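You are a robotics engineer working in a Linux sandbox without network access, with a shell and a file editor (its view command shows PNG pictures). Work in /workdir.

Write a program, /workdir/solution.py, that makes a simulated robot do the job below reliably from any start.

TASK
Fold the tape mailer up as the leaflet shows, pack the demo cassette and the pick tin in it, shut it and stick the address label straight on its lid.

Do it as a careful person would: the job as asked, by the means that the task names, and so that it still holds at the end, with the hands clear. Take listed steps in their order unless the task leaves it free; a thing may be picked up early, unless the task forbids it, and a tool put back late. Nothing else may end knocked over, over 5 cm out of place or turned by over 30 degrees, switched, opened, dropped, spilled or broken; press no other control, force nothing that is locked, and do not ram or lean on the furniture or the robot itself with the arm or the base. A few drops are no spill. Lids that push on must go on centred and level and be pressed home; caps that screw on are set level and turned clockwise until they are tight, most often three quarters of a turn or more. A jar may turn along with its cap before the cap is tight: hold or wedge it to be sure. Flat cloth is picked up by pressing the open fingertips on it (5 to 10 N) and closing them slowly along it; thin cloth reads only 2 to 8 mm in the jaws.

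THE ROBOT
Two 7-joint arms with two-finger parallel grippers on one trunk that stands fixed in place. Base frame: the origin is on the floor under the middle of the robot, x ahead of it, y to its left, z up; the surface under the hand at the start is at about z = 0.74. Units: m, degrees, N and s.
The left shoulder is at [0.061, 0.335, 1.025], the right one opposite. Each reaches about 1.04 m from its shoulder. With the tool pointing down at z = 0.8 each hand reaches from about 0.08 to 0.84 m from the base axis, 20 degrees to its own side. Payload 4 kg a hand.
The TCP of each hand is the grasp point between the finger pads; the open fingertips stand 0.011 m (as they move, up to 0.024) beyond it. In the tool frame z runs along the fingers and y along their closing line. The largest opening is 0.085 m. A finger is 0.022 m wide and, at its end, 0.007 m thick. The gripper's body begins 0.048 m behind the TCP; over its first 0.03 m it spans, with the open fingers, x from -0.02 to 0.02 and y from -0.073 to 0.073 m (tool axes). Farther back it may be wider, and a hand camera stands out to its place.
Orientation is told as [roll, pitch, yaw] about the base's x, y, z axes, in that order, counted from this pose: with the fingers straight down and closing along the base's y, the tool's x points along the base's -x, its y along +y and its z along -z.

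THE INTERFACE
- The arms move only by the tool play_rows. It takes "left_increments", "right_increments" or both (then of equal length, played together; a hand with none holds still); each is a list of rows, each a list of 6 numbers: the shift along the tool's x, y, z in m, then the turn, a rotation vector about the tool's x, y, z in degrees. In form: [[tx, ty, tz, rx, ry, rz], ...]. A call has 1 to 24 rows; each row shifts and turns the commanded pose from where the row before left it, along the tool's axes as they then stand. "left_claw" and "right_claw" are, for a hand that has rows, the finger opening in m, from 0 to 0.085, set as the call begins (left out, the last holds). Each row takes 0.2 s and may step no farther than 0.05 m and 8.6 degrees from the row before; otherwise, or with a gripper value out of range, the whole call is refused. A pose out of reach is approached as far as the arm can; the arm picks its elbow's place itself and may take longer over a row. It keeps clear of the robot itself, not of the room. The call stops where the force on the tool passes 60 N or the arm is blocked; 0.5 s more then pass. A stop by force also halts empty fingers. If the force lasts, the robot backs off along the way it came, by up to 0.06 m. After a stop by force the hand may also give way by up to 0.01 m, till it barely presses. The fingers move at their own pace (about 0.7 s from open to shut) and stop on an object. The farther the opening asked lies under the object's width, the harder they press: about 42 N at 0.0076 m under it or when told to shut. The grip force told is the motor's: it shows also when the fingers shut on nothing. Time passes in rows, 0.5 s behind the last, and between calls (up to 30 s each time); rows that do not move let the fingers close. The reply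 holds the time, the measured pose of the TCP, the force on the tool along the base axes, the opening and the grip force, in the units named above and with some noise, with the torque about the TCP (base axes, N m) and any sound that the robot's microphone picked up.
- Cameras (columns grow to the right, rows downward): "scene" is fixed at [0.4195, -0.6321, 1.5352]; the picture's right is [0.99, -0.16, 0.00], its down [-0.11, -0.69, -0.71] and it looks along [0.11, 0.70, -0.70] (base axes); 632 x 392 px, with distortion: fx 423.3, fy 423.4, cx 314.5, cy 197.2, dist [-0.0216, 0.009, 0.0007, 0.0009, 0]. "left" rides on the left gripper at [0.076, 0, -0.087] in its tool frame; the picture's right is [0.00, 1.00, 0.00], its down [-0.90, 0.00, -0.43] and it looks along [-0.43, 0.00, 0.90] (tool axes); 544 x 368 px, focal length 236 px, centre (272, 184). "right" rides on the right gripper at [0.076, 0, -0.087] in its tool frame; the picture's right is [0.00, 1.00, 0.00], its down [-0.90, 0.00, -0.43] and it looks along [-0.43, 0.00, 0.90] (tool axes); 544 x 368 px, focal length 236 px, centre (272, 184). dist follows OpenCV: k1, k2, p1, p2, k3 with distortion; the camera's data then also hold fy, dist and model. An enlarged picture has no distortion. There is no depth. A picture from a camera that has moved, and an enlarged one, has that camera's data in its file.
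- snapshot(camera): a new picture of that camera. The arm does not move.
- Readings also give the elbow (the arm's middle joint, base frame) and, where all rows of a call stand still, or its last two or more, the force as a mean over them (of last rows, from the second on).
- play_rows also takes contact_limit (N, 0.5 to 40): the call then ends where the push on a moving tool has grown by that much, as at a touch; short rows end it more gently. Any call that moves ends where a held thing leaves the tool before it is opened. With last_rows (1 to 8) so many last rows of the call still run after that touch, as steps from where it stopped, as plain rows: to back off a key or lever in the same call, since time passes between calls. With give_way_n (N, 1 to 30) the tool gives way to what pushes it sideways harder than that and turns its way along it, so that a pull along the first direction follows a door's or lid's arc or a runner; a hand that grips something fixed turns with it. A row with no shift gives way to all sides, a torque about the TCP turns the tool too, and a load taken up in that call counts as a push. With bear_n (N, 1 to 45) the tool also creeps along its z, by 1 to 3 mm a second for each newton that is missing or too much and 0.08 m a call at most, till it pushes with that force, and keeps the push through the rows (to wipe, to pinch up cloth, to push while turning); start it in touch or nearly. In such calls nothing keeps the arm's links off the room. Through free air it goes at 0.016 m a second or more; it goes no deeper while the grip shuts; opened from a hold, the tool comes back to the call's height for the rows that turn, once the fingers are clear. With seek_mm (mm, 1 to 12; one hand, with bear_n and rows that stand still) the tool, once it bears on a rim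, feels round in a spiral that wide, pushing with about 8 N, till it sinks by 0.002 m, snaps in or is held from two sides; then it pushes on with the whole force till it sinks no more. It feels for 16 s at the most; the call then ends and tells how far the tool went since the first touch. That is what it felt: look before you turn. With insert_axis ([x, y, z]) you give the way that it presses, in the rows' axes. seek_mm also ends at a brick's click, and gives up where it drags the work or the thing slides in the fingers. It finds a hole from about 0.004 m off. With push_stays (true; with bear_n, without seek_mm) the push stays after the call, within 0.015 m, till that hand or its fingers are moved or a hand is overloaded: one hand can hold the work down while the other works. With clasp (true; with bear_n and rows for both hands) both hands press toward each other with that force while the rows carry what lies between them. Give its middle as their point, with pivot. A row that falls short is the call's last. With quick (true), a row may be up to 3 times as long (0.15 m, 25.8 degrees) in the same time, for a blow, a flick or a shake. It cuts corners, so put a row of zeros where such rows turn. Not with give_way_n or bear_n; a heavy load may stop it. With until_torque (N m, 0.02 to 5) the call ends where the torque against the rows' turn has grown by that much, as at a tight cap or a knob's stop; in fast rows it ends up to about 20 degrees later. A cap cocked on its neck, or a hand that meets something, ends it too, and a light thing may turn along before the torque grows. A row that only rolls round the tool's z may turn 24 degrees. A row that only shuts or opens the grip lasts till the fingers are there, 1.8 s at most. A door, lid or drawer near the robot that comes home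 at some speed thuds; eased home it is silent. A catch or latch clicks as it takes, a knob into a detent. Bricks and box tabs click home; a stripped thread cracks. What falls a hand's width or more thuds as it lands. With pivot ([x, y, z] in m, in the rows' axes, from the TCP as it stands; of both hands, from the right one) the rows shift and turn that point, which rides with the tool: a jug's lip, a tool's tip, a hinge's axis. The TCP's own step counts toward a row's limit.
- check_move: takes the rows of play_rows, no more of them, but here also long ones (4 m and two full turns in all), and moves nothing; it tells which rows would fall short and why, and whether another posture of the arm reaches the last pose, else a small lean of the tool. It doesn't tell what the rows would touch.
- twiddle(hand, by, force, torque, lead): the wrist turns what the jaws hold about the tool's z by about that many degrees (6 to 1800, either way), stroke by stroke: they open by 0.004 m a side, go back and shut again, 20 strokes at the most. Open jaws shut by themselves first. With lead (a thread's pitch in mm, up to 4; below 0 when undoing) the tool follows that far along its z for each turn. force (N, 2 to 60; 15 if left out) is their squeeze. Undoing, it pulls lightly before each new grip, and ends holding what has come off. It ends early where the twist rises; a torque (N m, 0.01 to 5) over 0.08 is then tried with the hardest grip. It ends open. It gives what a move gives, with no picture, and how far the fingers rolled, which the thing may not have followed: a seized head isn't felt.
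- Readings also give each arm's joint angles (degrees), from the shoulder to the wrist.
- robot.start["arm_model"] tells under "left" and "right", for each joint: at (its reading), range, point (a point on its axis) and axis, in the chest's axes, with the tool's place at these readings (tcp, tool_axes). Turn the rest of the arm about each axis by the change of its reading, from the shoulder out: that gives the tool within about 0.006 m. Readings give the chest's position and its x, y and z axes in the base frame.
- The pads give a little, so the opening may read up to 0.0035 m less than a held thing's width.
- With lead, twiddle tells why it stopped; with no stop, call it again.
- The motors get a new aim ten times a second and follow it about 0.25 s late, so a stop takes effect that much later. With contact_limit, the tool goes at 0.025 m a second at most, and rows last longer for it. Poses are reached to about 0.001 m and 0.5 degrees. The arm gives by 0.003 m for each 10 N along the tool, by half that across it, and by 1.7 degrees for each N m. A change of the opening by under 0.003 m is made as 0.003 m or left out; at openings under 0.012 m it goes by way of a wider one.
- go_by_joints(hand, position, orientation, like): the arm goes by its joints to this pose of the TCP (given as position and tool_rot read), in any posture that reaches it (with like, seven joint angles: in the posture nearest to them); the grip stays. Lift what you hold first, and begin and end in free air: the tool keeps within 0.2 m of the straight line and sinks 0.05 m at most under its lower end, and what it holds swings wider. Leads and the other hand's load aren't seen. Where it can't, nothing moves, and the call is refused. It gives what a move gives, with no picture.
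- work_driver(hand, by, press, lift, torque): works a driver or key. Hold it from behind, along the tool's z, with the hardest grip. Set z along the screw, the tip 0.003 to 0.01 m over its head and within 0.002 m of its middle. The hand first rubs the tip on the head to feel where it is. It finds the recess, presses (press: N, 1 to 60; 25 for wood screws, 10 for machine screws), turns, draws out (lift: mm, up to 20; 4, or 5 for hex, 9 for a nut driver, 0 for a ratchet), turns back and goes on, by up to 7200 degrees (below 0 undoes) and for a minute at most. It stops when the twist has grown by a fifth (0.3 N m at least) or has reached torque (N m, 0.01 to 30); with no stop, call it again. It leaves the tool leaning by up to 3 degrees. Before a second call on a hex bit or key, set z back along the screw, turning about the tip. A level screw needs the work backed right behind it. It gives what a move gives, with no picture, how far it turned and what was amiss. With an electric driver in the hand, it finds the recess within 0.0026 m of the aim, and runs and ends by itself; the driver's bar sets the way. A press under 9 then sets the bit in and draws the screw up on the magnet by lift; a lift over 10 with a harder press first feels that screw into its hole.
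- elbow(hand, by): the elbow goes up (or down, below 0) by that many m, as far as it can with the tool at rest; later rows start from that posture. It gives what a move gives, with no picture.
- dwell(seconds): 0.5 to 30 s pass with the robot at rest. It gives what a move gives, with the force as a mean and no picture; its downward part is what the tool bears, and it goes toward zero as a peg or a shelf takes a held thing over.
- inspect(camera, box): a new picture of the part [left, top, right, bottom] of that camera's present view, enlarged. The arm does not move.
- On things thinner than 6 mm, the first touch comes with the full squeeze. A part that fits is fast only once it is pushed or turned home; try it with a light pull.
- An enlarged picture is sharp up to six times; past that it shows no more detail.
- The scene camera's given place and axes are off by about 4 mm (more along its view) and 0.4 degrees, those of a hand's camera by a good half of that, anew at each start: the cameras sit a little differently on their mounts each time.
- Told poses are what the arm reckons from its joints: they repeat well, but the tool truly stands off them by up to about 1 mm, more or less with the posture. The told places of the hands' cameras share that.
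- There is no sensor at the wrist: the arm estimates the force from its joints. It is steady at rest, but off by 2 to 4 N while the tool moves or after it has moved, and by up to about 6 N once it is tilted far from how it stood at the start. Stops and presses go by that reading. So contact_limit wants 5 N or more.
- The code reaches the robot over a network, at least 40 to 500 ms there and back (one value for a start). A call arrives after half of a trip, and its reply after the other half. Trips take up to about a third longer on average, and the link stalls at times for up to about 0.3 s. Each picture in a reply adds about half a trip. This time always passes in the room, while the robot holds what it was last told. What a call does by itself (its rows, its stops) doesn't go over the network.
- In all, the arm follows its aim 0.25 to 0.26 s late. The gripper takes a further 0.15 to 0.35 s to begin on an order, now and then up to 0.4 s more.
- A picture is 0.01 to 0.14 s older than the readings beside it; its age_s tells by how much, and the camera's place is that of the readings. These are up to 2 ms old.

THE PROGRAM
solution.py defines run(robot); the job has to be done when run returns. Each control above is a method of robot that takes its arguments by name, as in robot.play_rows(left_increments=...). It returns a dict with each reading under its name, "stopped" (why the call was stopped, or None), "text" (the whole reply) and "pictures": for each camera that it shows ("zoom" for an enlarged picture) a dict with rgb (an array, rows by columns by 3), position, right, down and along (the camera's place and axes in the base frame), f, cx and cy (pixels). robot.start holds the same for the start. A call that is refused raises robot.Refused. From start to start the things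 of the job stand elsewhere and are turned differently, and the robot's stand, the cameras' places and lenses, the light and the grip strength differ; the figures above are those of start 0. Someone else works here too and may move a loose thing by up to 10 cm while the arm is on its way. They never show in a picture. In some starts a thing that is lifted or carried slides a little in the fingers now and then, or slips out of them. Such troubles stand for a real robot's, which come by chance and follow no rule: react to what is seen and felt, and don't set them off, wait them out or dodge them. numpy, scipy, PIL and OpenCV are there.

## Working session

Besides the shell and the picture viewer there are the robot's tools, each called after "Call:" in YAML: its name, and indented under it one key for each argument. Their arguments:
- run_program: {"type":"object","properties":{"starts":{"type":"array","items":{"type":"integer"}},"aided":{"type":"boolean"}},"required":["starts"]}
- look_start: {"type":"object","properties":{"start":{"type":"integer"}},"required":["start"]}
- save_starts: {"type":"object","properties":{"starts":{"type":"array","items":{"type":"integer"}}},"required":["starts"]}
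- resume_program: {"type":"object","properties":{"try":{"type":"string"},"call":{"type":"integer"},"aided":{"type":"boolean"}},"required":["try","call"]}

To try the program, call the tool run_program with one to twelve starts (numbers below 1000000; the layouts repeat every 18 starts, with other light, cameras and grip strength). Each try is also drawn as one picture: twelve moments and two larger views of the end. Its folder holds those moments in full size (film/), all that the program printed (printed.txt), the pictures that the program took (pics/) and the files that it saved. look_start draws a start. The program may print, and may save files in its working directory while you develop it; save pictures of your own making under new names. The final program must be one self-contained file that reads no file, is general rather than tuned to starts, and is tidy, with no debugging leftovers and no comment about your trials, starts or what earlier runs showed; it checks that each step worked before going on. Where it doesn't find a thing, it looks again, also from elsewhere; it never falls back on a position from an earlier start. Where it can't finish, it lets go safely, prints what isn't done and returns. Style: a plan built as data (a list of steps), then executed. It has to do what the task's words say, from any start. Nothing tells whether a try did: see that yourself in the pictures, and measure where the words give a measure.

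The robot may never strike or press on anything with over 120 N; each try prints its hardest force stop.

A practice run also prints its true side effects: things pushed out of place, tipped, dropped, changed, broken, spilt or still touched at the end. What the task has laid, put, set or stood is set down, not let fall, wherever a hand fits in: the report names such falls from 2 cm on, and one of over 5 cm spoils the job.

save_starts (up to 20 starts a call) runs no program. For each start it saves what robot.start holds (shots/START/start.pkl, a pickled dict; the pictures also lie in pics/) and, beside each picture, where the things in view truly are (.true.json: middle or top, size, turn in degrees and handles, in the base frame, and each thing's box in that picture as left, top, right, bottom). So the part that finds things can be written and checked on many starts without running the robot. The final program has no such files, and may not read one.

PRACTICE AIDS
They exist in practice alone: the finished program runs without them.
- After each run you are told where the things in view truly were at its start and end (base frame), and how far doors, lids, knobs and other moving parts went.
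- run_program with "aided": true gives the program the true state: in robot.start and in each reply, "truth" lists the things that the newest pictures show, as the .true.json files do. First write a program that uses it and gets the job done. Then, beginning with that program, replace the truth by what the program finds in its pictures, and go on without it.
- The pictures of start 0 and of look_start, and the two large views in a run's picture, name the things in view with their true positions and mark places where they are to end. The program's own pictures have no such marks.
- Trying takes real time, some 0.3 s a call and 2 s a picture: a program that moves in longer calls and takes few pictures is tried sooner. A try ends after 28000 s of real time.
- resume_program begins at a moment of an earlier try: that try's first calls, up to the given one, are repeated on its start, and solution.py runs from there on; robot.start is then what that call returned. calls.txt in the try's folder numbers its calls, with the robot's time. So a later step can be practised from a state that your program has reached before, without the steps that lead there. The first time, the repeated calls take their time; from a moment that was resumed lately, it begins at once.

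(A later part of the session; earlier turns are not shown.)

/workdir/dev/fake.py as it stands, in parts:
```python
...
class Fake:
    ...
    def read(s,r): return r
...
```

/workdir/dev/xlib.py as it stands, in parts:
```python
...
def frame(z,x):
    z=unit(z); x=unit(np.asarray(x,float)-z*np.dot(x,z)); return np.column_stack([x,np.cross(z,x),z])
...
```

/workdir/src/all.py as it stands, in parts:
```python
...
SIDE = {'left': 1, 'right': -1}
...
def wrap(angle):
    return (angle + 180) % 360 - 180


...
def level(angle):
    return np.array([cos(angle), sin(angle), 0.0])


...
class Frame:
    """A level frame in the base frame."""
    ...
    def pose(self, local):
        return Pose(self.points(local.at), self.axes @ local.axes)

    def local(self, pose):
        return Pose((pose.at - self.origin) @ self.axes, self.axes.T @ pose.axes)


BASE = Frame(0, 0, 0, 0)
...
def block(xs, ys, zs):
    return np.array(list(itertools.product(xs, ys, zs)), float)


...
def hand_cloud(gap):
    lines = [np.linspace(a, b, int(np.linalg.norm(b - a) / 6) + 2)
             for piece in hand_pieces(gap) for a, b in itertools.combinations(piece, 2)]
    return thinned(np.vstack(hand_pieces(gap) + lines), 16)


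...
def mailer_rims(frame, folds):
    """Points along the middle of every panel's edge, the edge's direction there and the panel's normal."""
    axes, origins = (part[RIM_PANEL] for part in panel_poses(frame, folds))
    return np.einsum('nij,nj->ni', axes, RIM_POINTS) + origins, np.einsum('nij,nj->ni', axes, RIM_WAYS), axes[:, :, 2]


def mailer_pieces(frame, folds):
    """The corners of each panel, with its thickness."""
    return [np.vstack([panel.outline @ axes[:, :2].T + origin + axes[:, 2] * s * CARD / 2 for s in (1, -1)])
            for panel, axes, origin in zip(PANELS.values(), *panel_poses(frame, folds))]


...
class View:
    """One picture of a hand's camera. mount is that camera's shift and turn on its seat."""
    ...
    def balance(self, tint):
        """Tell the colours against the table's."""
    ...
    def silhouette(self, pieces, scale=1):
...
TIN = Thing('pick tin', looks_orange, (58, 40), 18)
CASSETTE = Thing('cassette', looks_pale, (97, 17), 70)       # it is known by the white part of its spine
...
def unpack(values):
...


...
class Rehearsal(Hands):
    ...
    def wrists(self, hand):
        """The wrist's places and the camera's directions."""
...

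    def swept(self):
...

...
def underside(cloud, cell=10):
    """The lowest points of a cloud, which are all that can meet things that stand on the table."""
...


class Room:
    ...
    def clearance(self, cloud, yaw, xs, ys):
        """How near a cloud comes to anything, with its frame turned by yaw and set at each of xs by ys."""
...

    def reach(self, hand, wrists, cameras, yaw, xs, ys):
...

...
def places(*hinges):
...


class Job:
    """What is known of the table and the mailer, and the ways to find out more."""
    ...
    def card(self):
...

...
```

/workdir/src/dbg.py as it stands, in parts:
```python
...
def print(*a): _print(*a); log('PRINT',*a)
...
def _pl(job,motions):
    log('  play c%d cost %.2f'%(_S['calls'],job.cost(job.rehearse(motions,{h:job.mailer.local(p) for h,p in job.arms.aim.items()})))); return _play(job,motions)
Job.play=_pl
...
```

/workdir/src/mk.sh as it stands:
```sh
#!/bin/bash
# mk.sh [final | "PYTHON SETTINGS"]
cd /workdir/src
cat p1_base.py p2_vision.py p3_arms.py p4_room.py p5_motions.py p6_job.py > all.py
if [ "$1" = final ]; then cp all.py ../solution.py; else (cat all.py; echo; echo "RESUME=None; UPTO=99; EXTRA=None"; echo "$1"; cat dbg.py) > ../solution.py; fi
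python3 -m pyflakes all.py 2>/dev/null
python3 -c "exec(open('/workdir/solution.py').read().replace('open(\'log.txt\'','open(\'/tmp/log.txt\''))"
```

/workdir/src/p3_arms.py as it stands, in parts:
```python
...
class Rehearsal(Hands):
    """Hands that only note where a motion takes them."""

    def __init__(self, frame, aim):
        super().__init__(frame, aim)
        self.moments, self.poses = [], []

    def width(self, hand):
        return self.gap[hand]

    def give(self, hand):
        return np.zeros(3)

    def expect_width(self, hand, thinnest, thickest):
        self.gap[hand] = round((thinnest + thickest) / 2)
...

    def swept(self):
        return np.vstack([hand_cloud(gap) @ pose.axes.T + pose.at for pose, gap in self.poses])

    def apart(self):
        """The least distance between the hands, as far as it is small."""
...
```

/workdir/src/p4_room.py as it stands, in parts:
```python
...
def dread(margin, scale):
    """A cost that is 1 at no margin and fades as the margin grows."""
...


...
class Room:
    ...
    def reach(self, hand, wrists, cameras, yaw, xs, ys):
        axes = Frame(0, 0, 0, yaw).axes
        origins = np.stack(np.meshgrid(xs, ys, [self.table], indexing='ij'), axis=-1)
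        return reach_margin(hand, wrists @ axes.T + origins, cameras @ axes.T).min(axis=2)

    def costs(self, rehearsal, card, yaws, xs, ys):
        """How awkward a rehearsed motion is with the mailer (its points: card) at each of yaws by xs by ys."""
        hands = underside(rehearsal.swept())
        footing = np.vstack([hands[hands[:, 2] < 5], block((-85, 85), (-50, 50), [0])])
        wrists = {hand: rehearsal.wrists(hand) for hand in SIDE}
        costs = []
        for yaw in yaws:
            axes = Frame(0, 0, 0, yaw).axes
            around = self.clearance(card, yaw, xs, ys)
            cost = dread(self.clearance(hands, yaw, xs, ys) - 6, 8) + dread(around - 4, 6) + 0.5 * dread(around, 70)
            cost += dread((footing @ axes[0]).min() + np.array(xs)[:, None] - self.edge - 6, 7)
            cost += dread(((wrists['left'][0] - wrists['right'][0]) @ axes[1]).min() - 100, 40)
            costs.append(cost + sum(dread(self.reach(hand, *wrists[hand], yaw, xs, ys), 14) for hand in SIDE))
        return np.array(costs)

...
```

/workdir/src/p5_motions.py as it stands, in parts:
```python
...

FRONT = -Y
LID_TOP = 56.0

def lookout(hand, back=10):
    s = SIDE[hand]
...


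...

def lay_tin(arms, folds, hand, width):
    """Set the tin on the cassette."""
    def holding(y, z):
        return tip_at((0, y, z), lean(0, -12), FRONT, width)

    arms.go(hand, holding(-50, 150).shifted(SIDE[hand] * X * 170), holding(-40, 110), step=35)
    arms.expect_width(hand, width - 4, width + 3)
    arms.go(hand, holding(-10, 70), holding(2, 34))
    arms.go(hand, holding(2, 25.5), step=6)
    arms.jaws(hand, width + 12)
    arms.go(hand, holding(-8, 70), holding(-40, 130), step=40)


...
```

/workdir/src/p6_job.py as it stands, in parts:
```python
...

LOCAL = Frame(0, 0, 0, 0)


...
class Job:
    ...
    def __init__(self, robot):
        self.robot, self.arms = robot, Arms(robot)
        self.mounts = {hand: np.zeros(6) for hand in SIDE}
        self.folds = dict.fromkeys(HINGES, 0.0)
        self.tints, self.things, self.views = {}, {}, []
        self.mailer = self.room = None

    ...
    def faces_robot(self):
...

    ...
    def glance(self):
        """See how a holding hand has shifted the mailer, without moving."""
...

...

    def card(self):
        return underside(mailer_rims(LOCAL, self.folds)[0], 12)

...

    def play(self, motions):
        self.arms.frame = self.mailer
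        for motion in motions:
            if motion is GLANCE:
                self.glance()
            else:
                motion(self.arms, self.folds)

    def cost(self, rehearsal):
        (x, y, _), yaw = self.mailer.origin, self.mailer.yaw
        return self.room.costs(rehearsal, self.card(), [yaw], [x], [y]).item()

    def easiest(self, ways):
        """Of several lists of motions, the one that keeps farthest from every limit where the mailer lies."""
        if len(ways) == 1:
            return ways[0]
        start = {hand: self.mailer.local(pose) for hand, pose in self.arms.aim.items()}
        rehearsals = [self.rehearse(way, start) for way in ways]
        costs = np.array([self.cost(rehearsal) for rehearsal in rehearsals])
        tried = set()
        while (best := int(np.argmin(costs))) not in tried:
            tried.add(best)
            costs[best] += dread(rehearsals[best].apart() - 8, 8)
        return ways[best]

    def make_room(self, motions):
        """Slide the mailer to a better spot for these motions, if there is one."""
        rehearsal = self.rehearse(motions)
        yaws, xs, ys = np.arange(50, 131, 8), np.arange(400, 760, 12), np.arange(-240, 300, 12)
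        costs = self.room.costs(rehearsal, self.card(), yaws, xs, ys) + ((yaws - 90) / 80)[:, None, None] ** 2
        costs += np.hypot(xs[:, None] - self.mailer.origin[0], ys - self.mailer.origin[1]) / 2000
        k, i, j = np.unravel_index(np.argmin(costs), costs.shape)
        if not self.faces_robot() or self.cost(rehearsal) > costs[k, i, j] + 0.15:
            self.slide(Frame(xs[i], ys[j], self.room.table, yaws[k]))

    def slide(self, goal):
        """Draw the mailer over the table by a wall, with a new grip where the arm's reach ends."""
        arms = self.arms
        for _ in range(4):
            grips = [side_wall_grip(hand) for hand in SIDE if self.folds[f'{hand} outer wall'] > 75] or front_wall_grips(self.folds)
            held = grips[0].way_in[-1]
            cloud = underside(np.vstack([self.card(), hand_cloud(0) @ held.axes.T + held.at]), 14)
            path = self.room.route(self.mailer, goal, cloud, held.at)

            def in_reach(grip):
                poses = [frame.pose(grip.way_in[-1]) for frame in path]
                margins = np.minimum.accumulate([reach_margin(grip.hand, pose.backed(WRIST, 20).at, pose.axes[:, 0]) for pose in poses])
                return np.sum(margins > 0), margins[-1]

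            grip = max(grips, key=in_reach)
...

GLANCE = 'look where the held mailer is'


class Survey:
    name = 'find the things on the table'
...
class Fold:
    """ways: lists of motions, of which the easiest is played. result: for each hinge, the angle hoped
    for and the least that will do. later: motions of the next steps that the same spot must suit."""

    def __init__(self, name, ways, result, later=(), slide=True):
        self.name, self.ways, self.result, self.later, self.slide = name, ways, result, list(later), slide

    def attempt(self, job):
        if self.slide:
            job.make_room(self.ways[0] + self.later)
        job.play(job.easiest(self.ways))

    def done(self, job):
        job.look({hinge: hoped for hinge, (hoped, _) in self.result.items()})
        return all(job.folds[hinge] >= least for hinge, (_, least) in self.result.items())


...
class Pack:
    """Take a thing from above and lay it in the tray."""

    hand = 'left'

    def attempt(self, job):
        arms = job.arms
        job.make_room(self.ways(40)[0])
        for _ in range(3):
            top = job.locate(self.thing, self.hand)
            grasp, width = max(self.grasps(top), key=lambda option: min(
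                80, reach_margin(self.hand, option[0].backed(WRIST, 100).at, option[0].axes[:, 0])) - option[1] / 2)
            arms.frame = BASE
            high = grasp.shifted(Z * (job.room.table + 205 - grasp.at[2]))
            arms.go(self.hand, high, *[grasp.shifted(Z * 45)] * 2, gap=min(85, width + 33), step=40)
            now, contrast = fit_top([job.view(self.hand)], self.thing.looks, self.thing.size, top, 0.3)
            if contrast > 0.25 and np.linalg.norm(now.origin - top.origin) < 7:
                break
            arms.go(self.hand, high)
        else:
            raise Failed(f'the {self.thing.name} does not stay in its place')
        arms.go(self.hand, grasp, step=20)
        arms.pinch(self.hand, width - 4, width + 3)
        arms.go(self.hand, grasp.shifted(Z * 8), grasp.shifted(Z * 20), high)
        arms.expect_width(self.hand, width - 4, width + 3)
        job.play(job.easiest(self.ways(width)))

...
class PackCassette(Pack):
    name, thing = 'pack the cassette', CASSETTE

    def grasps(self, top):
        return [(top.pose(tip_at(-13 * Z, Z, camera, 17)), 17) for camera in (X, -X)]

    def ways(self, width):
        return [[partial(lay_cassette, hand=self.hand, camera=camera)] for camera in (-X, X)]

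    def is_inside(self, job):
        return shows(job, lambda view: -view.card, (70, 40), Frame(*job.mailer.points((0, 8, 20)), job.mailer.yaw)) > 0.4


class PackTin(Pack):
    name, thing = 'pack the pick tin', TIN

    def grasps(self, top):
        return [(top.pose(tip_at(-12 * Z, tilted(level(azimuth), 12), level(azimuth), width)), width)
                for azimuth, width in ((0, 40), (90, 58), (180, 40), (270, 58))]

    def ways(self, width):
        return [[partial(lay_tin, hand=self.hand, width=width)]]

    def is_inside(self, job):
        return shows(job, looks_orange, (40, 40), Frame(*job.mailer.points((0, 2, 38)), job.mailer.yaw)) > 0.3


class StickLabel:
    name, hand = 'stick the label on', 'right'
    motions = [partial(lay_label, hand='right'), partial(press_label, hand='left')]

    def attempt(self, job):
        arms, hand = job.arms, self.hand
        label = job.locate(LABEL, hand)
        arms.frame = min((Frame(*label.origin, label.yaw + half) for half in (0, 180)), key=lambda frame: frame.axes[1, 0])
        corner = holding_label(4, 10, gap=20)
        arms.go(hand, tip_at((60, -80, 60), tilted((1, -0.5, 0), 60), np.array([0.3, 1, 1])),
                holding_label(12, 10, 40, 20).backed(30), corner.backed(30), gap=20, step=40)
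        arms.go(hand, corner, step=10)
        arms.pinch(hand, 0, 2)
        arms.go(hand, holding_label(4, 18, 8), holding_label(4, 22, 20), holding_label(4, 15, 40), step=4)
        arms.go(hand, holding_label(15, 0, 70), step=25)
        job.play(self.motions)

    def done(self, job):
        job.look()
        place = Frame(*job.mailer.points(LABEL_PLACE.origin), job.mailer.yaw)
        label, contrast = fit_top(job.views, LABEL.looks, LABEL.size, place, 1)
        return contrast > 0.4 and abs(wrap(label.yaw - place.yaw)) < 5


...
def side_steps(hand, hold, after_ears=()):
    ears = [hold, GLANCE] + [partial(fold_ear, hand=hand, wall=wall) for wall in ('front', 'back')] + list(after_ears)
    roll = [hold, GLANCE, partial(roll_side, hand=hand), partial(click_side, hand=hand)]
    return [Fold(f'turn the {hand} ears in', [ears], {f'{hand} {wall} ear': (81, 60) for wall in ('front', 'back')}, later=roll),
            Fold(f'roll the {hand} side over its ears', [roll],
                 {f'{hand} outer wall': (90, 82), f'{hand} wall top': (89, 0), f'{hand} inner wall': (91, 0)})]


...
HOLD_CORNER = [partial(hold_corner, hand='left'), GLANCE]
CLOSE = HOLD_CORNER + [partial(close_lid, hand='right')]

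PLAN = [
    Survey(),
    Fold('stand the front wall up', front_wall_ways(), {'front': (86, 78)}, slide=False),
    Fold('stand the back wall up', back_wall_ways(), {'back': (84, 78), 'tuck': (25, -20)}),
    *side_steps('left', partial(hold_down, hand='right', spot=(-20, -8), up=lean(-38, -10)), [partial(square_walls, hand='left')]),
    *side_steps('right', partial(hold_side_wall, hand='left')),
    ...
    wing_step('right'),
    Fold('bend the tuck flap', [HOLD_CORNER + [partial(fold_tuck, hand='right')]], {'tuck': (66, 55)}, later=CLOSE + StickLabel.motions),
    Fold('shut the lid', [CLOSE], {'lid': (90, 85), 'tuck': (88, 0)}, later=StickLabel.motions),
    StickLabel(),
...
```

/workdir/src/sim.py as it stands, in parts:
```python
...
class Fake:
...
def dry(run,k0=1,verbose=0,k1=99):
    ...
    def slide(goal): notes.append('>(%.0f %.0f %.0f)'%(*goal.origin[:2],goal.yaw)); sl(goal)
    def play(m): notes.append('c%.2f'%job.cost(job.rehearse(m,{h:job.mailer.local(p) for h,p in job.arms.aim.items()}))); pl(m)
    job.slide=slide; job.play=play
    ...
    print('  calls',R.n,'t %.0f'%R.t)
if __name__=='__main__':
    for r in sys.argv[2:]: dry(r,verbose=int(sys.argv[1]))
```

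```bash
cd /workdir/src; sed -n '1000p;1163p;1178p' all.py; cat > t4.py <<'E'
exec(open('sim.py').read().split("if __name__")[0])
def parts(room,reh,card,x,y,yaw):
    hands=underside(reh.swept()); footing=np.vstack([hands[hands[:,2]<5],block((-85,85),(-50,50),[0])]); w={h:reh.wrists(h) for h in SIDE}; ax=Frame(0,0,0,yaw).axes
    return dict(hands=room.clearance(hands,yaw,[x],[y]).item(),card=room.clearance(card,yaw,[x],[y]).item(),foot=(footing@ax[0]).min()+x-room.edge,cross=((w['left'][0]-w['right'][0])@ax[1]).min(),**{h:room.reach(h,*w[h],yaw,[x],[y]).item() for h in SIDE})
_c=Job.cost
def cost(job,reh):
    c=_c(job,reh)
    if c>.6: print('      cost %.2f'%c,{k:round(float(v)) for k,v in parts(job.room,reh,job.card(),*job.mailer.origin[:2],job.mailer.yaw).items()})
    return c
Job.cost=cost
dry('072_start9',2)
E
python3 t4.py
```

```text
        arms.press(presser, on_top(x, 59), 15, creep=0.35, step=5)
    arms.go(hand, laying(50), laying(15), step=25)
    arms.go(hand, *dabs, step=10)
== 072_start9 edge 303.0
  2 >(664 12 98) c0.32 far=1@slide:1342
      cost 12.92 {'hands': -3, 'card': 60, 'foot': 300, 'cross': 219, 'left': -119, 'right': -1}
  3 >(400 24 82) c0.37 far=0@take:1026
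  4 c0.41 hands=2@click_side:1000
      cost 6.88 {'hands': -3, 'card': 44, 'foot': 36, 'cross': 73, 'left': 158, 'right': -25}
  5 >(400 96 98) c0.22 
      cost 1.39 {'hands': 34, 'card': 89, 'foot': 36, 'cross': 96, 'left': 92, 'right': 33}
      cost 1.40 {'hands': 34, 'card': 89, 'foot': 36, 'cross': 96, 'left': 58, 'right': 33}
  6 c1.40 hands=1@click_side:1000
  7 c0.12 
  8 c0.13 
      cost 3.18 {'hands': 111, 'card': 109, 'foot': 36, 'cross': 348, 'left': -29, 'right': 105}
  9 >(424 48 82) c0.07 
      cost 2.10 {'hands': 82, 'card': 140, 'foot': 60, 'cross': 348, 'left': 157, 'right': -14}
 10 >(424 48 98) c0.08 
      cost 0.90 {'hands': 65, 'card': 132, 'foot': 60, 'cross': 333, 'left': 53, 'right': 3}
 11 >(484 36 106) c0.10 
 12 c0.16 
      cost 1.15 {'hands': 5, 'card': 130, 'foot': 110, 'cross': 408, 'left': 63, 'right': 175}
 13 c1.15 room=5@lay_label:1163 hands=11@press_label:1178
  calls 242 t 465
```

```bash
cd /workdir/src; python3 - <<'E'
s=open('p4_room.py').read()
s=s.replace("""            cost += dread(((wrists['left'][0] - wrists['right'][0]) @ axes[1]).min() - 100, 40)
""","")
s=s.replace("""            axes = Frame(0, 0, 0, yaw).axes
            around = self.clearance(card, yaw, xs, ys)
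""","""            around = self.clearance(card, yaw, xs, ys)
""").replace("cost += dread((footing @ axes[0]).min()","cost += dread((footing @ level(-yaw)).min()")
open('p4_room.py','w').write(s)
s=open('p6_job.py').read()
a=s.index("    def card(self):"); b=s.index("    def slide(self, goal):")
s=s[:a]+'''    def play(self, motions):
        self.arms.frame = self.mailer
        for motion in motions:
            if motion is GLANCE:
                self.glance()
            else:
                motion(self.arms, self.folds)

    def cost(self, rehearsal):
        (x, y, _), yaw = self.mailer.origin, self.mailer.yaw
        return self.room.costs(rehearsal, [yaw], [x], [y]).item()

    def easiest(self, ways):
        """Of several lists of motions, the one that keeps farthest from every limit where the mailer lies."""
        if len(ways) == 1:
            return ways[0]
        start = {hand: self.mailer.local(pose) for hand, pose in self.arms.aim.items()}
        rehearsals = [Rehearsal(way, self.folds, start) for way in ways]
        costs = np.array([self.cost(rehearsal) + dread(rehearsal.abreast(self.mailer) - 100, 40) for rehearsal in rehearsals])
        tried = set()
        while (best := int(np.argmin(costs))) not in tried:
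            tried.add(best)
            costs[best] += dread(rehearsals[best].apart() - 8, 8)
        return ways[best]

    def rehearse(self, steps):
        """Rate every spot on the table for each of these steps."""
        folds = dict(self.folds)
        for step in steps:
            rehearsal = Rehearsal(step.ways[0], folds, {hand: lookout(hand) for hand in SIDE})
            self.ratings[step] = rehearsal, self.room.costs(rehearsal, *SPOTS)
            folds.update({hinge: hoped for hinge, (hoped, _) in step.result.items()})

    def make_room(self, step):
        """Slide the mailer to the best spot for this step and those that follow, if that is worth it."""
        steps = PLAN[PLAN.index(step):]
        self.rehearse(steps[:1] if self.ratings else steps)
        ahead, here, elsewhere = 0, 0, 0
        for later in reversed(steps):
            rehearsal, costs = self.ratings[later]
            ahead = costs + np.minimum(ahead, elsewhere)
            here = self.cost(rehearsal) + min(here, elsewhere)
            elsewhere = ahead.min() + SLIDE_COST if later.slide else np.inf
        if here > elsewhere or not self.faces_robot():
            yaw, x, y = (grid[k] for grid, k in zip(SPOTS, np.unravel_index(np.argmin(ahead), ahead.shape)))
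            self.slide(Frame(x, y, self.room.table, yaw))

'''+s[b:]
s=s.replace("LOCAL = Frame(0, 0, 0, 0)\n","SPOTS = np.arange(50, 131, 8), np.arange(400, 760, 12), np.arange(-240, 300, 12)      # yaws, xs, ys\nSLIDE_COST = 0.25\n")
s=s.replace("self.tints, self.things, self.views = {}, {}, []","self.tints, self.things, self.ratings, self.views = {}, {}, {}, []")
s=s.replace("np.vstack([self.card(), hand_cloud(0)","np.vstack([mailer_rims(BASE, self.folds)[0], hand_cloud(0)")
s=s.replace("GLANCE = 'look where the held mailer is'\n\n\n","")
s=s.replace('''    for and the least that will do. later: motions of the next steps that the same spot must suit."""

    def __init__(self, name, ways, result, later=(), slide=True):
        self.name, self.ways, self.result, self.later, self.slide = name, ways, result, list(later), slide
''','''    for and the least that will do. slide: whether the mailer can be slid to a better spot first."""

    def __init__(self, name, ways, result, slide=True):
        self.name, self.ways, self.result, self.slide = name, ways, result, slide
''').replace("job.make_room(self.ways[0] + self.later)","job.make_room(self)")
s=s.replace('''    hand = 'left'

    def attempt(self, job):
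        arms = job.arms
        job.make_room(self.ways(40)[0])
''','''    hand, slide, result = 'left', True, {}

    def attempt(self, job):
        arms = job.arms
        job.make_room(self)
''').replace("job.play(job.easiest(self.ways(width)))","job.play(job.easiest(self.ways))")
s=s.replace('''    name, thing = 'pack the cassette', CASSETTE
''','''    name, thing = 'pack the cassette', CASSETTE
    ways = [[partial(lay_cassette, hand='left', camera=camera)] for camera in (-X, X)]
''').replace('''    def ways(self, width):
        return [[partial(lay_cassette, hand=self.hand, camera=camera)] for camera in (-X, X)]

''','').replace('''    name, thing = 'pack the pick tin', TIN
''','''    name, thing = 'pack the pick tin', TIN
    ways = [[partial(lay_tin, hand='left')]]
''').replace('''    def ways(self, width):
        return [[partial(lay_tin, hand=self.hand, width=width)]]

''','')
s=s.replace('''    name, hand = 'stick the label on', 'right'
    motions = [partial(lay_label, hand='right'), partial(press_label, hand='left')]
''','''    name, hand, slide, result = 'stick the label on', 'right', False, {}
    ways = [[partial(lay_label, hand='right'), partial(press_label, hand='left')]]
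''').replace("job.play(self.motions)","job.play(self.ways[0])")
s=s.replace(", later=roll)",")").replace(", later=CLOSE + StickLabel.motions)",")").replace(", later=StickLabel.motions)",")")
s=s.replace("CLOSE = HOLD_CORNER + [partial(close_lid, hand='right')]\n","").replace("[CLOSE]","[HOLD_CORNER + [partial(close_lid, hand='right')]]")
open('p6_job.py','w').write(s)
s=open('p5_motions.py').read()
s=s.replace('''def lay_tin(arms, folds, hand, width):
    """Set the tin on the cassette."""
    def holding(y, z):
''','''def lay_tin(arms, folds, hand):
    """Set the tin on the cassette."""
    width = 58 if arms.width(hand) > 49 else 40

    def holding(y, z):
''').replace("FRONT = -Y\n","GLANCE = 'look where the held mailer is'\nFRONT = -Y\n")
open('p5_motions.py','w').write(s)
s=open('p3_arms.py').read()
s=s.replace('''    """Hands that only note where a motion takes them."""

    def __init__(self, frame, aim):
        super().__init__(frame, aim)
        self.moments, self.poses = [], []
''','''    """Hands that only note where some motions take them, in the mailer's frame."""

    def __init__(self, motions, folds, aim):
        super().__init__(BASE, aim)
        self.moments, self.poses = [], []
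        for motion in filter(callable, motions):
            motion(self, folds)
        self.card = underside(mailer_rims(BASE, folds)[0], 12)
        self.swept = underside(np.vstack([hand_cloud(gap) @ pose.axes.T + pose.at for pose, gap in self.poses]))
''').replace('''    def swept(self):
        return np.vstack([hand_cloud(gap) @ pose.axes.T + pose.at for pose, gap in self.poses])
''','''    def abreast(self, mailer):
        """How far the left wrist stays to the left of the right one."""
        return ((self.wrists('left')[0] - self.wrists('right')[0]) @ mailer.axes[1]).min()
''')
open('p3_arms.py','w').write(s)
s=open('p4_room.py').read()
s=s.replace('''    def costs(self, rehearsal, card, yaws, xs, ys):
        """How awkward a rehearsed motion is with the mailer (its points: card) at each of yaws by xs by ys."""
        hands = underside(rehearsal.swept())
''','''    def costs(self, rehearsal, yaws, xs, ys):
        """How awkward a rehearsed motion is with the mailer at each of yaws by xs by ys."""
        hands = rehearsal.swept
''').replace("around = self.clearance(card, yaw, xs, ys)\n            cost = dread(self.clearance(hands, yaw, xs, ys) - 6, 8) + dread(around - 4, 6) + 0.5 * dread(around, 70)",
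"around = self.clearance(rehearsal.card, yaw, xs, ys)\n            cost = dread(self.clearance(hands, yaw, xs, ys) - 6, 8) + dread(around - 4, 6) + 0.3 * dread(around, 50)\n            cost += (wrap(yaw - 90) / 120) ** 2")
open('p4_room.py','w').write(s)
s=open('dbg.py').read()
s=s.replace("job.rehearse(motions,{h:job.mailer.local(p) for h,p in job.arms.aim.items()})","Rehearsal(motions,job.folds,{h:job.mailer.local(p) for h,p in job.arms.aim.items()})")
open('dbg.py','w').write(s)
s=open('sim.py').read()
s=s.replace("job.rehearse(m,{h:job.mailer.local(p) for h,p in job.arms.aim.items()})","Rehearsal(m,job.folds,{h:job.mailer.local(p) for h,p in job.arms.aim.items()})")
open('sim.py','w').write(s)
E
./mk.sh "RESUME=('072_start9',2)"; time python3 sim.py 0 072_start9
```

```text
== 072_start9 edge 303.0
  1 c0.42 
  2 >(616 0 98) c0.22 
  3 c0.21 
  4 >(400 108 90) c0.15 hands=2@click_side:1005
  5 c0.16 
  6 c0.08 hands=2@click_side:1005
  7 c0.04 
  8 >(496 36 98) c0.04 
  9 c0.08 
 10 c0.06 
 11 c0.04 
 12 c0.14 
 13 c1.09 room=5@lay_label:1170 hands=11@press_label:1185
  calls 241 t 468
real	0m11.506s
user	0m11.314s
sys	0m0.392s
```

Call:
resume_program:
  try: "072_start9"
  call: 39
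  aided: true

```text
start 9: the program ran to its end; ended at 676 s after 377 calls; force stops 0; side effects: none; picture: runs/073_start9/film.png
truly, at the start (base frame, m): tape mailer middle [0.494, 0.085, 0.741], turned 153.0 degrees; demo cassette middle [0.575, 0.369, 0.786], turned 9.0 degrees; tape mailer inside top [0.492, 0.082, 0.743], turned 153.0 degrees; pick tin middle [0.587, 0.3, 0.76], turned 9.0 degrees; address label middle [0.46, -0.27, 0.816], turned -75.0 degrees; order board middle [0.58, 0.339, 0.751], turned 9.0 degrees; tape mailer right front ear middle [0.438, 0.198, 0.741], turned to -0.0 degrees (shut 90.0, open 0.0); tape mailer front wall middle [0.529, 0.153, 0.741], turned to 0.0 degrees (shut 90.0, open 0.0); tape mailer lid middle [0.426, -0.05, 0.741], turned to -0.0 degrees (shut 90.0, open 0.0); tape mailer left lid wing middle [0.507, -0.091, 0.741], turned to 0.0 degrees (shut 90.0, open 0.0); tape mailer tuck flap middle [0.393, -0.113, 0.741], turned to -0.0 degrees (shut 90.0, open 0.0); tape mailer left front ear middle [0.618, 0.107, 0.741], turned to -0.0 degrees (shut 90.0, open 0.0); label feeder middle [0.513, -0.256, 0.777], turned -75.0 degrees; tape mailer back wall middle [0.46, 0.017, 0.741], turned to -0.0 degrees (shut 90.0, open 0.0); tape mailer right outer wall middle [0.395, 0.136, 0.741], turned to -0.0 degrees (shut 90.0, open 0.0); tape mailer left back ear middle [0.55, -0.027, 0.741], turned to 0.0 degrees (shut 90.0, open 0.0)
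truly, at the end (base frame, m): address label middle [0.494, 0.053, 0.796], turned -82.0 degrees; tape mailer left wall top middle [0.508, -0.046, 0.797], turned to 77.9 degrees (shut 90.0, open 0.0); tape mailer right wall top middle [0.483, 0.112, 0.796], turned to 94.7 degrees (shut 90.0, open 0.0); tape mailer left lid wing middle [0.506, -0.038, 0.774], turned to 88.9 degrees (shut 90.0, open 0.0); tape mailer right lid wing middle [0.484, 0.105, 0.774], turned to 88.9 degrees (shut 90.0, open 0.0); tape mailer left outer wall middle [0.509, -0.049, 0.769], turned to 89.6 degrees (shut 90.0, open 0.0); tape mailer right outer wall middle [0.483, 0.116, 0.769], turned to 89.5 degrees (shut 90.0, open 0.0); tape mailer left inner wall middle [0.508, -0.042, 0.771], turned to 101.2 degrees (shut 90.0, open 0.0); tape mailer right inner wall middle [0.484, 0.109, 0.769], turned to 84.5 degrees (shut 90.0, open 0.0); label feeder middle [0.513, -0.256, 0.777], turned -75.0 degrees; tape mailer lid middle [0.496, 0.033, 0.794], turned to 91.5 degrees (shut 90.0, open 0.0); tape mailer back wall middle [0.448, 0.026, 0.769], turned to 91.3 degrees (shut 90.0, open 0.0); tape mailer tuck flap middle [0.542, 0.04, 0.768], turned to 88.0 degrees (shut 90.0, open 0.0); tape mailer front wall middle [0.545, 0.041, 0.769], turned to 89.1 degrees (shut 90.0, open 0.0); order board middle [0.58, 0.339, 0.751], turned 9.0 degrees
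truly, parts that move: tape mailer right front ear turns from 90 (shut) to 0 (open) degrees: -0 at the start, -22.8 to 139.2 on the way, 89.4 at the end; tape mailer front wall turns from 90 (shut) to 0 (open) degrees: 0 at the start, 0 to 144.6 on the way, 89.1 at the end; tape mailer lid turns from 90 (shut) to 0 (open) degrees: -0 at the start, -3.6 to 91.5 on the way, 91.5 at the end; tape mailer left lid wing turns from 90 (shut) to 0 (open) degrees: 0 at the start, 0 to 151.1 on the way, 88.9 at the end; tape mailer tuck flap turns from 90 (shut) to 0 (open) degrees: -0 at the start, -0 to 117.8 on the way, 88 at the end; tape mailer left front ear turns from 90 (shut) to 0 (open) degrees: -0 at the start, -22.8 to 144.3 on the way, 89.4 at the end; tape mailer back wall turns from 90 (shut) to 0 (open) degrees: -0 at the start, -0 to 145.5 on the way, 91.3 at the end; tape mailer right outer wall turns from 90 (shut) to 0 (open) degrees: -0 at the start, -0.1 to 91.4 on the way, 89.5 at the end
stand the back wall up: the right jaws read 0.0 mm
The mailer is folded, packed, shut and labelled.
```

```bash
/workdir/dev/L
```

```text
== 073_start9
STEP 2 stand the back wall up call 39 t=56/117
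  slide to [616.    0.  739.3] 98.0
   width left 2.8
  look#7 c47 q0.89 (618 1 98) err [-1.  -0.5] 0.0 front=82/? LfrontE=0/-8 RfrontE=0/-8
  play c47 cost 0.21
  glance#8 c52 q0.81 (618 2 98) err [ 0.2 -0.8] 0.3 
   give right [0.2 0.8 4.4] [-3.   1.5 12.5]
   give right [0.7 3.9 2.3] [0.6 6.9 5.7]
   width right 0.0
PRINT stand the back wall up: the right jaws read 0.0 mm
  look#9 c70 q0.89 (618 2 98) err [-0.9 -0.5] 0.2 front=82/? back=0/? tuck=3/? LfrontE=0/-8 RfrontE=0/-8
  play c70 cost 0.22
  glance#10 c75 q0.82 (618 4 98) err [ 0.5 -0.8] 0.4 front=80/83
   give right [-0.4  0.8  4.5] [-2.6  2.2 12.2]
   give right [0.2 3.9 2.1] [-0.9  7.5  6.1]
   width right 2.8
  look#11 c101 q0.76 (620 2 100) err [-0.7 -0.1] -0.5 front=82/? back=83/? tuck=26/26 LfrontE=0/-8 LbackE=-0/-7 RfrontE=0/-8 RbackE=0/-7
STEP 3 turn the left ears in call 101 t=165/384
  play c101 cost 0.20
  glance#12 c105 q0.62 (619 4 99) err [1.1 0.7] -0.6 LfrontE=0/-8 RfrontE=0/-8 RbackE=0/-7
  look#13 c123 q0.83 (620 2 100) err [-0.9  0.1] 0.5 front=82/? back=83/? LfrontE=94/80 LbackE=92/82 RfrontE=0/-8 RbackE=0/-7
STEP 4 roll the left side over its ears call 123 t=210/503
  slide to [400.  108.  739.3] 90.0
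   width left 2.8
  look#14 c131 q0.84 (400 109 90) err [-0.1 -0.2] 0.2 front=82/? back=80/? LfrontE=94/80 LbackE=92/82 RfrontE=0/-8 RbackE=-0/-7
  play c131 cost 0.15
  glance#15 c135 q0.80 (400 110 90) err [0.8 0.1] 0.2 LfrontE=93/80 LbackE=92/82 RfrontE=0/-8 RbackE=-0/-7
   give left [ 1.3 -0.4  3.8] [2.1 2.2 9.2]
   give left [ 3.2 -0.3  1.6] [5.2 0.7 4.1]
   width left 3.2
   TEXT 182 heard: click
  look#16 c191 q0.68 (402 109 90) err [-0.9  0. ] 0.3 front=86/? back=88/? tuck=24/21 LfrontE=93/89 Louter=91/90 Ltop=31/79 Linner=94/100 RfrontE=0/-8 RbackE=-0/-6
STEP 5 turn the right ears in call 191 t=318/783
  play c191 cost 0.14
   width left 9.7
  glance#17 c196 q0.75 (401 109 90) err [-0.6  1. ] 0.3 front=86/88 LfrontE=93/90 Ltop=31/79 Linner=94/101
  look#18 c213 q0.90 (403 109 91) err [-0.9 -0.8] 0.6 front=87/? back=89/? LfrontE=93/89 Ltop=32/78 Linner=94/101 RfrontE=79/82 RbackE=95/88
STEP 6 roll the right side over its ears call 213 t=357/870
  play c213 cost 0.09
   width left 9.7
  glance#19 c218 q0.76 (402 108 91) err [-0.5  1.2] -0.0 LfrontE=93/90 Ltop=32/78 Linner=94/102
   give right [0.2 0.9 4.3] [-2.8  3.3 11. ]
   give right [-3.5 -0.6  1.9] [-8.1 -0.2  4.9]
   width right 3.2
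   TEXT 234 stopped in row 4 (right hand): the held thing left the tool; the commanded pose is now the measured one
   TEXT 244 stopped in row 5 (right hand): the held thing left the tool; the commanded pose is now the measured one
   TEXT 249 heard: click
  look#20 c258 q0.88 (404 110 91) err [ 0.1 -0.6] 0.3 front=88/? back=89/? Louter=92/90 Ltop=32/78 Linner=94/101 RbackE=95/89 Router=88/90 Rtop=87/82 Rinner=94/97
STEP 7 pack the cassette call 258 t=428/1009
  find#21 cassette 0.85 [581.  370.  820.3] 9 err [ 6.1  0.  -0.7] 0.2
   width left 16.8
   width left 16.8
  play c267 cost 0.05
   width left 16.8
  look#22 c276 q0.85 (402 110 91) err [ 0.2 -0.1] -0.2 front=88/? back=89/? Louter=92/90 Ltop=32/78 Linner=94/101 Rtop=87/82 Rinner=94/97
STEP 8 pack the pick tin call 276 t=457/1046
  slide to [496.   36.  739.3] 98.0
   width left 9.7
  look#23 c284 q0.90 (496 36 98) err [-0.3  0.1] -0.1 front=88/? back=89/? Ltop=32/77 Linner=94/102 Rtop=87/82 Rinner=94/97
  find#24 pick tin 0.49 [585.8 302.1 768.3] 9 err [-0.8  2.3 -0.7] 0.4
   width left 40.0
   width left 40.0
  play c293 cost 0.04
   width left 40.0
  look#25 c301 q0.90 (496 35 98) err [-0.6  0.1] -0.1 front=88/? back=90/? Ltop=32/77 Linner=94/102 Rtop=87/82 Rinner=94/97
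STEP 9 turn the left wing in call 301 t=495/1100
  play c301 cost 0.07
   width right 9.7
  glance#26 c306 q0.90 (495 33 98) err [-1.6  0.8] -0.3 front=86/89 RfrontE=82/90 RbackE=95/90 Rtop=87/81 Rinner=94/99
  look#27 c319 q0.94 (496 34 98) err [-0.5  0. ] -0.1 front=88/? back=90/? Ltop=32/77 Linner=94/102 Lwing=86/86 RbackE=95/89 Rtop=87/80 Rinner=94/100
STEP 10 turn the right wing in call 319 t=520/1148
  play c319 cost 0.06
   width left 9.7
  glance#28 c324 q0.87 (495 34 98) err [1.2 1. ] -0.2 LfrontE=93/90 Ltop=32/77 Linner=94/104
  look#29 c337 q0.92 (496 33 98) err [-0.5 -0.5] -0.1 front=88/? back=90/? Ltop=33/76 Linner=94/103 RbackE=95/89 Rtop=87/79 Rinner=94/100 Rwing=86/86
STEP 11 bend the tuck flap call 337 t=545/1202
  play c337 cost 0.04
  glance#30 c341 q0.81 (495 32 98) err [-0.9  0.2] -0.2 LfrontE=93/90 Ltop=33/87
  look#31 c354 q0.95 (495 33 98) err [-0.2  0.2] -0.1 front=88/? back=90/? tuck=64/65 Ltop=33/91 Linner=94/88 RbackE=95/89 Rtop=87/79 Rinner=94/100
STEP 12 shut the lid call 354 t=568/1246
  play c354 cost 0.14
  glance#32 c358 q0.78 (494 33 98) err [-0.1  0.8] -0.2 LfrontE=93/90 Ltop=33/94 Linner=94/85
   TEXT 363 stopped in row 4 (right hand): the held thing left the tool; the commanded pose is now the measured one
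  look#33 c374 q0.99 (496 33 99) err [-0.8 -0.2] -0.2 front=88/? back=91/? lid=84/? tuck=94/? LfrontE=93/89 Ltop=34/95 Linner=94/84 RbackE=95/89 Rtop=87/78 Rinner=94/101 Rwing=86/89
  play c374 cost 0.11
  glance#34 c378 q0.92 (495 33 99) err [-1.1  0.7] -0.3 lid=84/91 tuck=94/88 LfrontE=93/89 Ltop=34/95 Linner=94/84 Rwing=86/89
  look#35 c392 q0.97 (496 33 99) err [-0.5  0.5] -0.1 front=88/? back=92/? lid=94/? tuck=86/? Ltop=34/95 Linner=94/84 RfrontE=83/89 RbackE=95/89 Rtop=87/78 Rinner=94/101 Rwing=86/89
STEP 13 stick the label on call 392 t=624/1372
  find#36 address label 0.88 [ 460.2 -270.9  816. ] 105 err [-1.  0.  0.] 0.4
   width right 0.4
  play c401 cost 1.09
  look#37 c416 q0.97 (496 33 99) err [-0.2  0.1] -0.1 front=89/? back=92/? Ltop=34/95 Linner=94/84 RfrontE=83/89 RbackE=95/89 Rtop=87/78 Rinner=94/101 Rwing=86/89
PRINT The mailer is folded, packed, shut and labelled.
END call 416 real 1478
```

View /workdir/runs/073_start9/film.png

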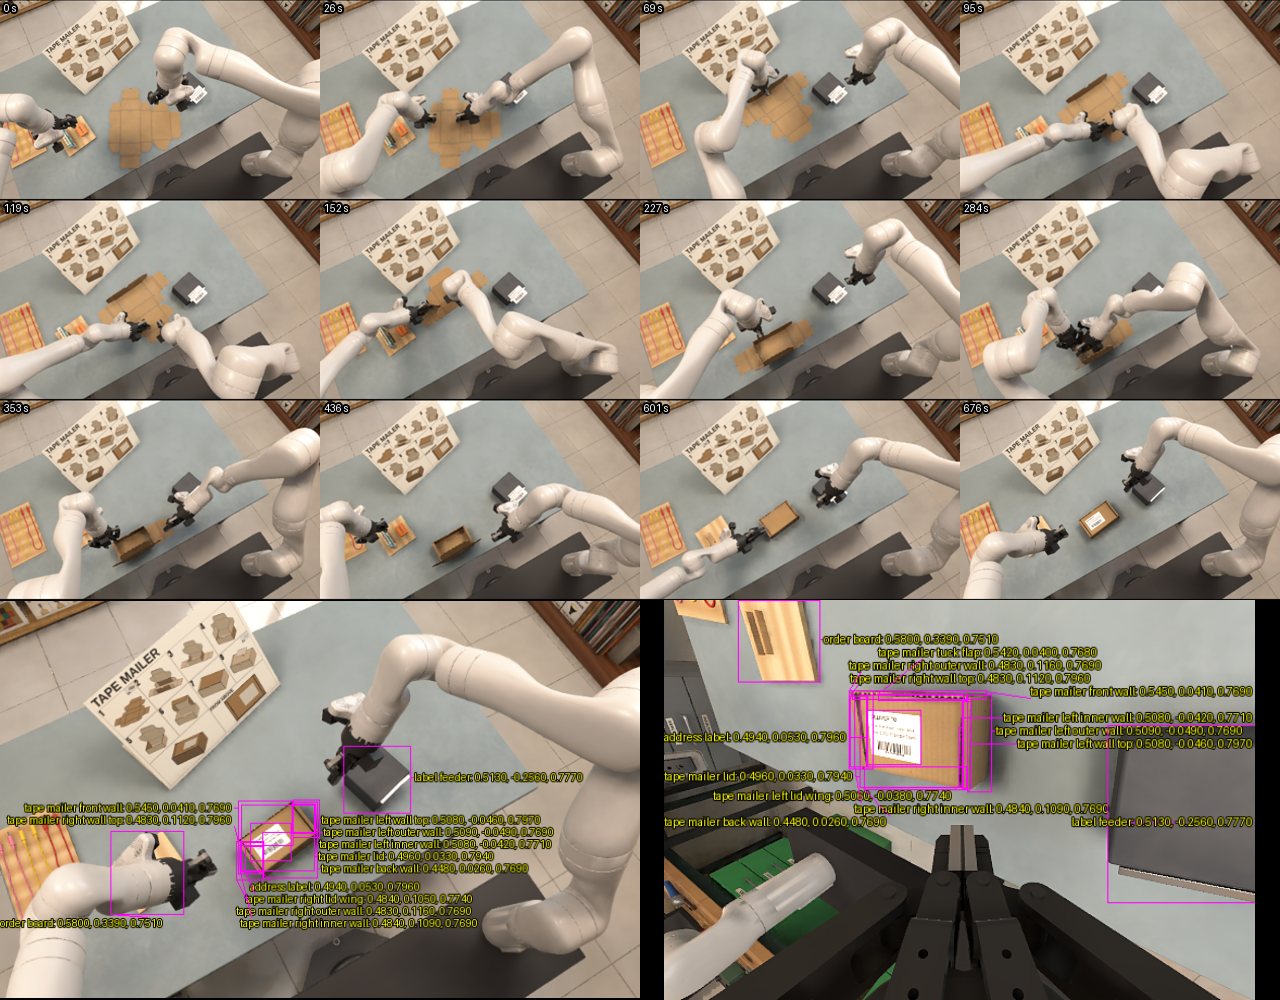

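```bash
cd /workdir/runs/073_start9; ls pics | wc -l; ls pics | sed -n '1,400p' | grep png | tr '\n' ' ' | cut -c1-1500; echo; sed -n '46,70p' calls.txt | cut -c1-150; cat /workdir/dev/mont.py
```

```text
174
048_right.png 058_left.png 059_right.png 064_left.png 065_right.png 083_left.png 084_right.png 086_left.png 087_right.png 092_left.png 093_right.png 121_left.png 122_right.png 124_left.png 125_right.png 128_left.png 129_right.png 146_left.png 147_right.png 149_left.png 150_right.png 159_left.png 160_right.png 163_left.png 164_right.png 222_left.png 223_right.png 225_left.png 226_right.png 230_left.png 231_right.png 246_left.png 247_right.png 249_left.png 250_right.png 254_left.png 255_right.png 294_left.png 295_right.png 297_left.png 298_right.png 300_left.png 302_left.png 305_left.png 316_left.png 317_right.png 325_left.png 326_right.png 328_left.png 330_left.png 332_left.png 343_left.png 344_right.png 348_left.png 349_right.png 359_left.png 360_right.png 362_left.png 363_right.png 367_left.png 368_right.png 378_left.png 379_right.png 381_left.png 382_right.png 385_left.png 386_right.png 395_left.png 396_right.png 399_left.png 400_right.png 403_left.png 404_right.png 416_left.png 417_right.png 419_left.png 420_right.png 424_left.png 425_right.png 435_left.png 436_right.png 438_left.png 439_right.png 441_right.png 443_right.png 464_left.png 465_right.png 

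46 76.7 s snapshot
47 77.0 s snapshot
48 79.6 s play_rows
49 80.9 s play_rows
50 84.0 s play_rows
51 84.4 s snapshot
52 84.8 s snapshot
53 86.7 s play_rows
54 87.8 s play_rows
55 89.4 s play_rows
56 91.7 s play_rows
57 92.8 s play_rows
58 95.4 s play_rows
59 96.3 s play_rows
60 97.8 s play_rows
61 99.4 s play_rows
62 100.8 s play_rows
63 102.0 s play_rows
64 103.3 s play_rows
65 106.4 s play_rows
66 106.6 s snapshot
67 107.0 s snapshot
68 108.6 s play_rows
69 108.8 s snapshot
70 109.1 s snapshot
import sys,glob,os
from PIL import Image,ImageDraw
d=sorted(glob.glob('/workdir/runs/*'),key=os.path.getmtime)[-1] if sys.argv[1]=='-' else sys.argv[1]
cols=int(sys.argv[2]); W=int(sys.argv[3]); fs=[]
for a in sys.argv[4:]: fs+=sorted(glob.glob(d+'/'+a+'.png'))
H=int(W*0.65); M=Image.new('RGB',(W*cols,H*((len(fs)+cols-1)//cols)))
for i,f in enumerate(fs):
    im=Image.open(f).convert('RGB'); k=min(W/im.width,H/im.height); im=im.resize((int(im.width*k),int(im.height*k)),Image.LANCZOS)
    ImageDraw.Draw(im).text((3,3),os.path.basename(f)[:-4],fill=(255,255,0)); M.paste(im,(i%cols*W,i//cols*H))
if fs: M.save('/tmp/a.png'); print(d,len(fs))
```

```bash
cd /workdir/runs; for d in 071_start*; do echo $d $(stat -c '%y' $d/solution.py $d/survey.pkl $d/film.png | cut -c12-19); done; for d in 072_start9 073_start9; do echo $d $(stat -c '%y' $d/solution.py $d/log.txt $d/film.png | cut -c12-19); done; nproc; uptime
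```

```text
071_start0 14:28:52 14:29:19 00:00:00
071_start1 14:29:29 14:29:53 00:00:00
071_start2 14:27:59 14:28:34 00:00:00
071_start3 14:28:44 14:29:08 00:00:00
071_start4 14:28:41 14:29:12 00:00:00
071_start5 14:28:45 14:29:18 00:00:00
071_start6 14:27:59 14:28:35 00:00:00
071_start7 14:28:00 14:28:30 00:00:00
071_start8 14:27:59 14:28:31 00:00:00
072_start9 14:41:55 14:44:44 00:00:00
073_start9 14:50:13 15:14:52 00:00:00
2
 15:17:33 up  7:46,  0 users,  load average: 0.01, 0.00, 0.00
```

```bash
cd /workdir/src; cat > t5.py <<'E'
import sys,pickle,glob,time
exec(open('all.py').read())
np.set_printoptions(precision=1,suppress=True,linewidth=200)
def sh(h): return h.replace('left ','L').replace('right ','R').replace(' wall','').replace('wall ','').replace(' ear','E')
def load(f):
    d=pickle.load(open(f,'rb')); d['views']=[View(*r).balance(d['tints'][r[0]]) for r in d['raw']]; return d
def gain(views,values):
    pieces=mailer_pieces(*unpack(values))
    return sum(cv2.resize(v.card,None,fx=.5,fy=.5,interpolation=cv2.INTER_AREA)[v.silhouette(pieces,.5)>0].sum() for v in views)
if __name__=='__main__':
  for f in sorted(glob.glob('/workdir/runs/%s/look*.pkl'%sys.argv[1])):
    d=load(f)
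    if not d['hoped']: continue
    v=d['values'].copy()
    for h,a in {**d['hoped'],**d['tf']}.items(): v[places(h)]=a
    for h in d['hoped']:
        g=[]
        for a in range(0,121,10): w=v.copy(); w[places(h)]=a; g.append(gain(d['views'],w))
        print(f[-7:-4],'%7s'%sh(h),'%3.0f'%v[places(h)][0],(np.array(g)-gain(d['views'],v)).astype(int))
E
python3 t5.py 073_start9; python3 ../dev/mont.py ../runs/073_start9 3 520 pics/22[2-6]* pics/41[67]*
```

```text
009    back  84 [ 7904  6654  5376  4102  2807  1746   532  -302  -266   -93 -1038 -2736 -2903]
009    tuck  25 [-2001 -1306  -461   230   535   618   520   511   530   515   537   599   683]
011    back  84 [-7311 -7676 -8035 -8490 -8854 -8709 -7741 -5518  -797 -3458 -7202 -9190 -9523]
011    tuck  26 [-1341  -422   387  -293  -997 -1328 -1410 -1458 -1491 -1515 -1505 -1444 -1331]
013 LfrontE  80 [-146 -112  -80  -46  -24  -16  -12   -7    0    0   -2   -5   -6]
013  LbackE  82 [-274 -205 -129  -75  -48  -26  -20   -9   -3    0    1   -2   -7]
016  Louter  90 [-2092 -2097 -2037 -1864 -1584 -1222  -765  -325  -179     1  -140  -201  -219]
016    Ltop  79 [-141 -117  -99  -69  -36   -4   -1   -1    0  -39 -297 -562 -809]
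016  Linner 100 [   0    0    0    0    0    0    0    0    0    0    0   -8 -258]
018 RfrontE  82 [-77 -74 -53 -28 -18 -11  -8  -6  -1   1   2   2   1]
018  RbackE  88 [-209 -135  -86  -47  -25  -13   -9   -7   -2    0    4    5    5]
020  Router  90 [-2027 -2054 -1982 -1815 -1537 -1176  -737  -324  -184     7   -61  -109  -120]
020    Rtop  82 [-142 -120  -96  -68  -34   -2   -6   -3    0    1 -220 -476 -732]
020  Rinner  97 [   0    0    0    0    0    0    0    0    0    0    0  -72 -310]
027   Lwing  86 [-982 -796 -625 -475 -325 -222 -146  -76  -21    4  -47 -102 -181]
029   Rwing  86 [-1057  -861  -679  -507  -349  -248  -165   -76    -8   -14   -70  -141  -222]
031    tuck  65 [-2772 -1956 -1440  -940  -497  -168    56  -154  -365  -454  -457  -449  -429]
033     lid  90 [-5272 -4161 -3401 -2867 -2321 -1876 -1395  -798  -193     0     0     0     0]
033    tuck  88 [-1997 -1898 -1748 -1552 -1326 -1054  -761  -442  -160     0     0     0     0]
035     lid  90 [-5258 -4101 -3341 -2921 -2394 -1924 -1441  -821  -195     0     0     0     0]
035    tuck  88 [-2058 -1963 -1818 -1614 -1383 -1119  -814  -460  -156     0     0     0     0]
../runs/073_start9 6
```

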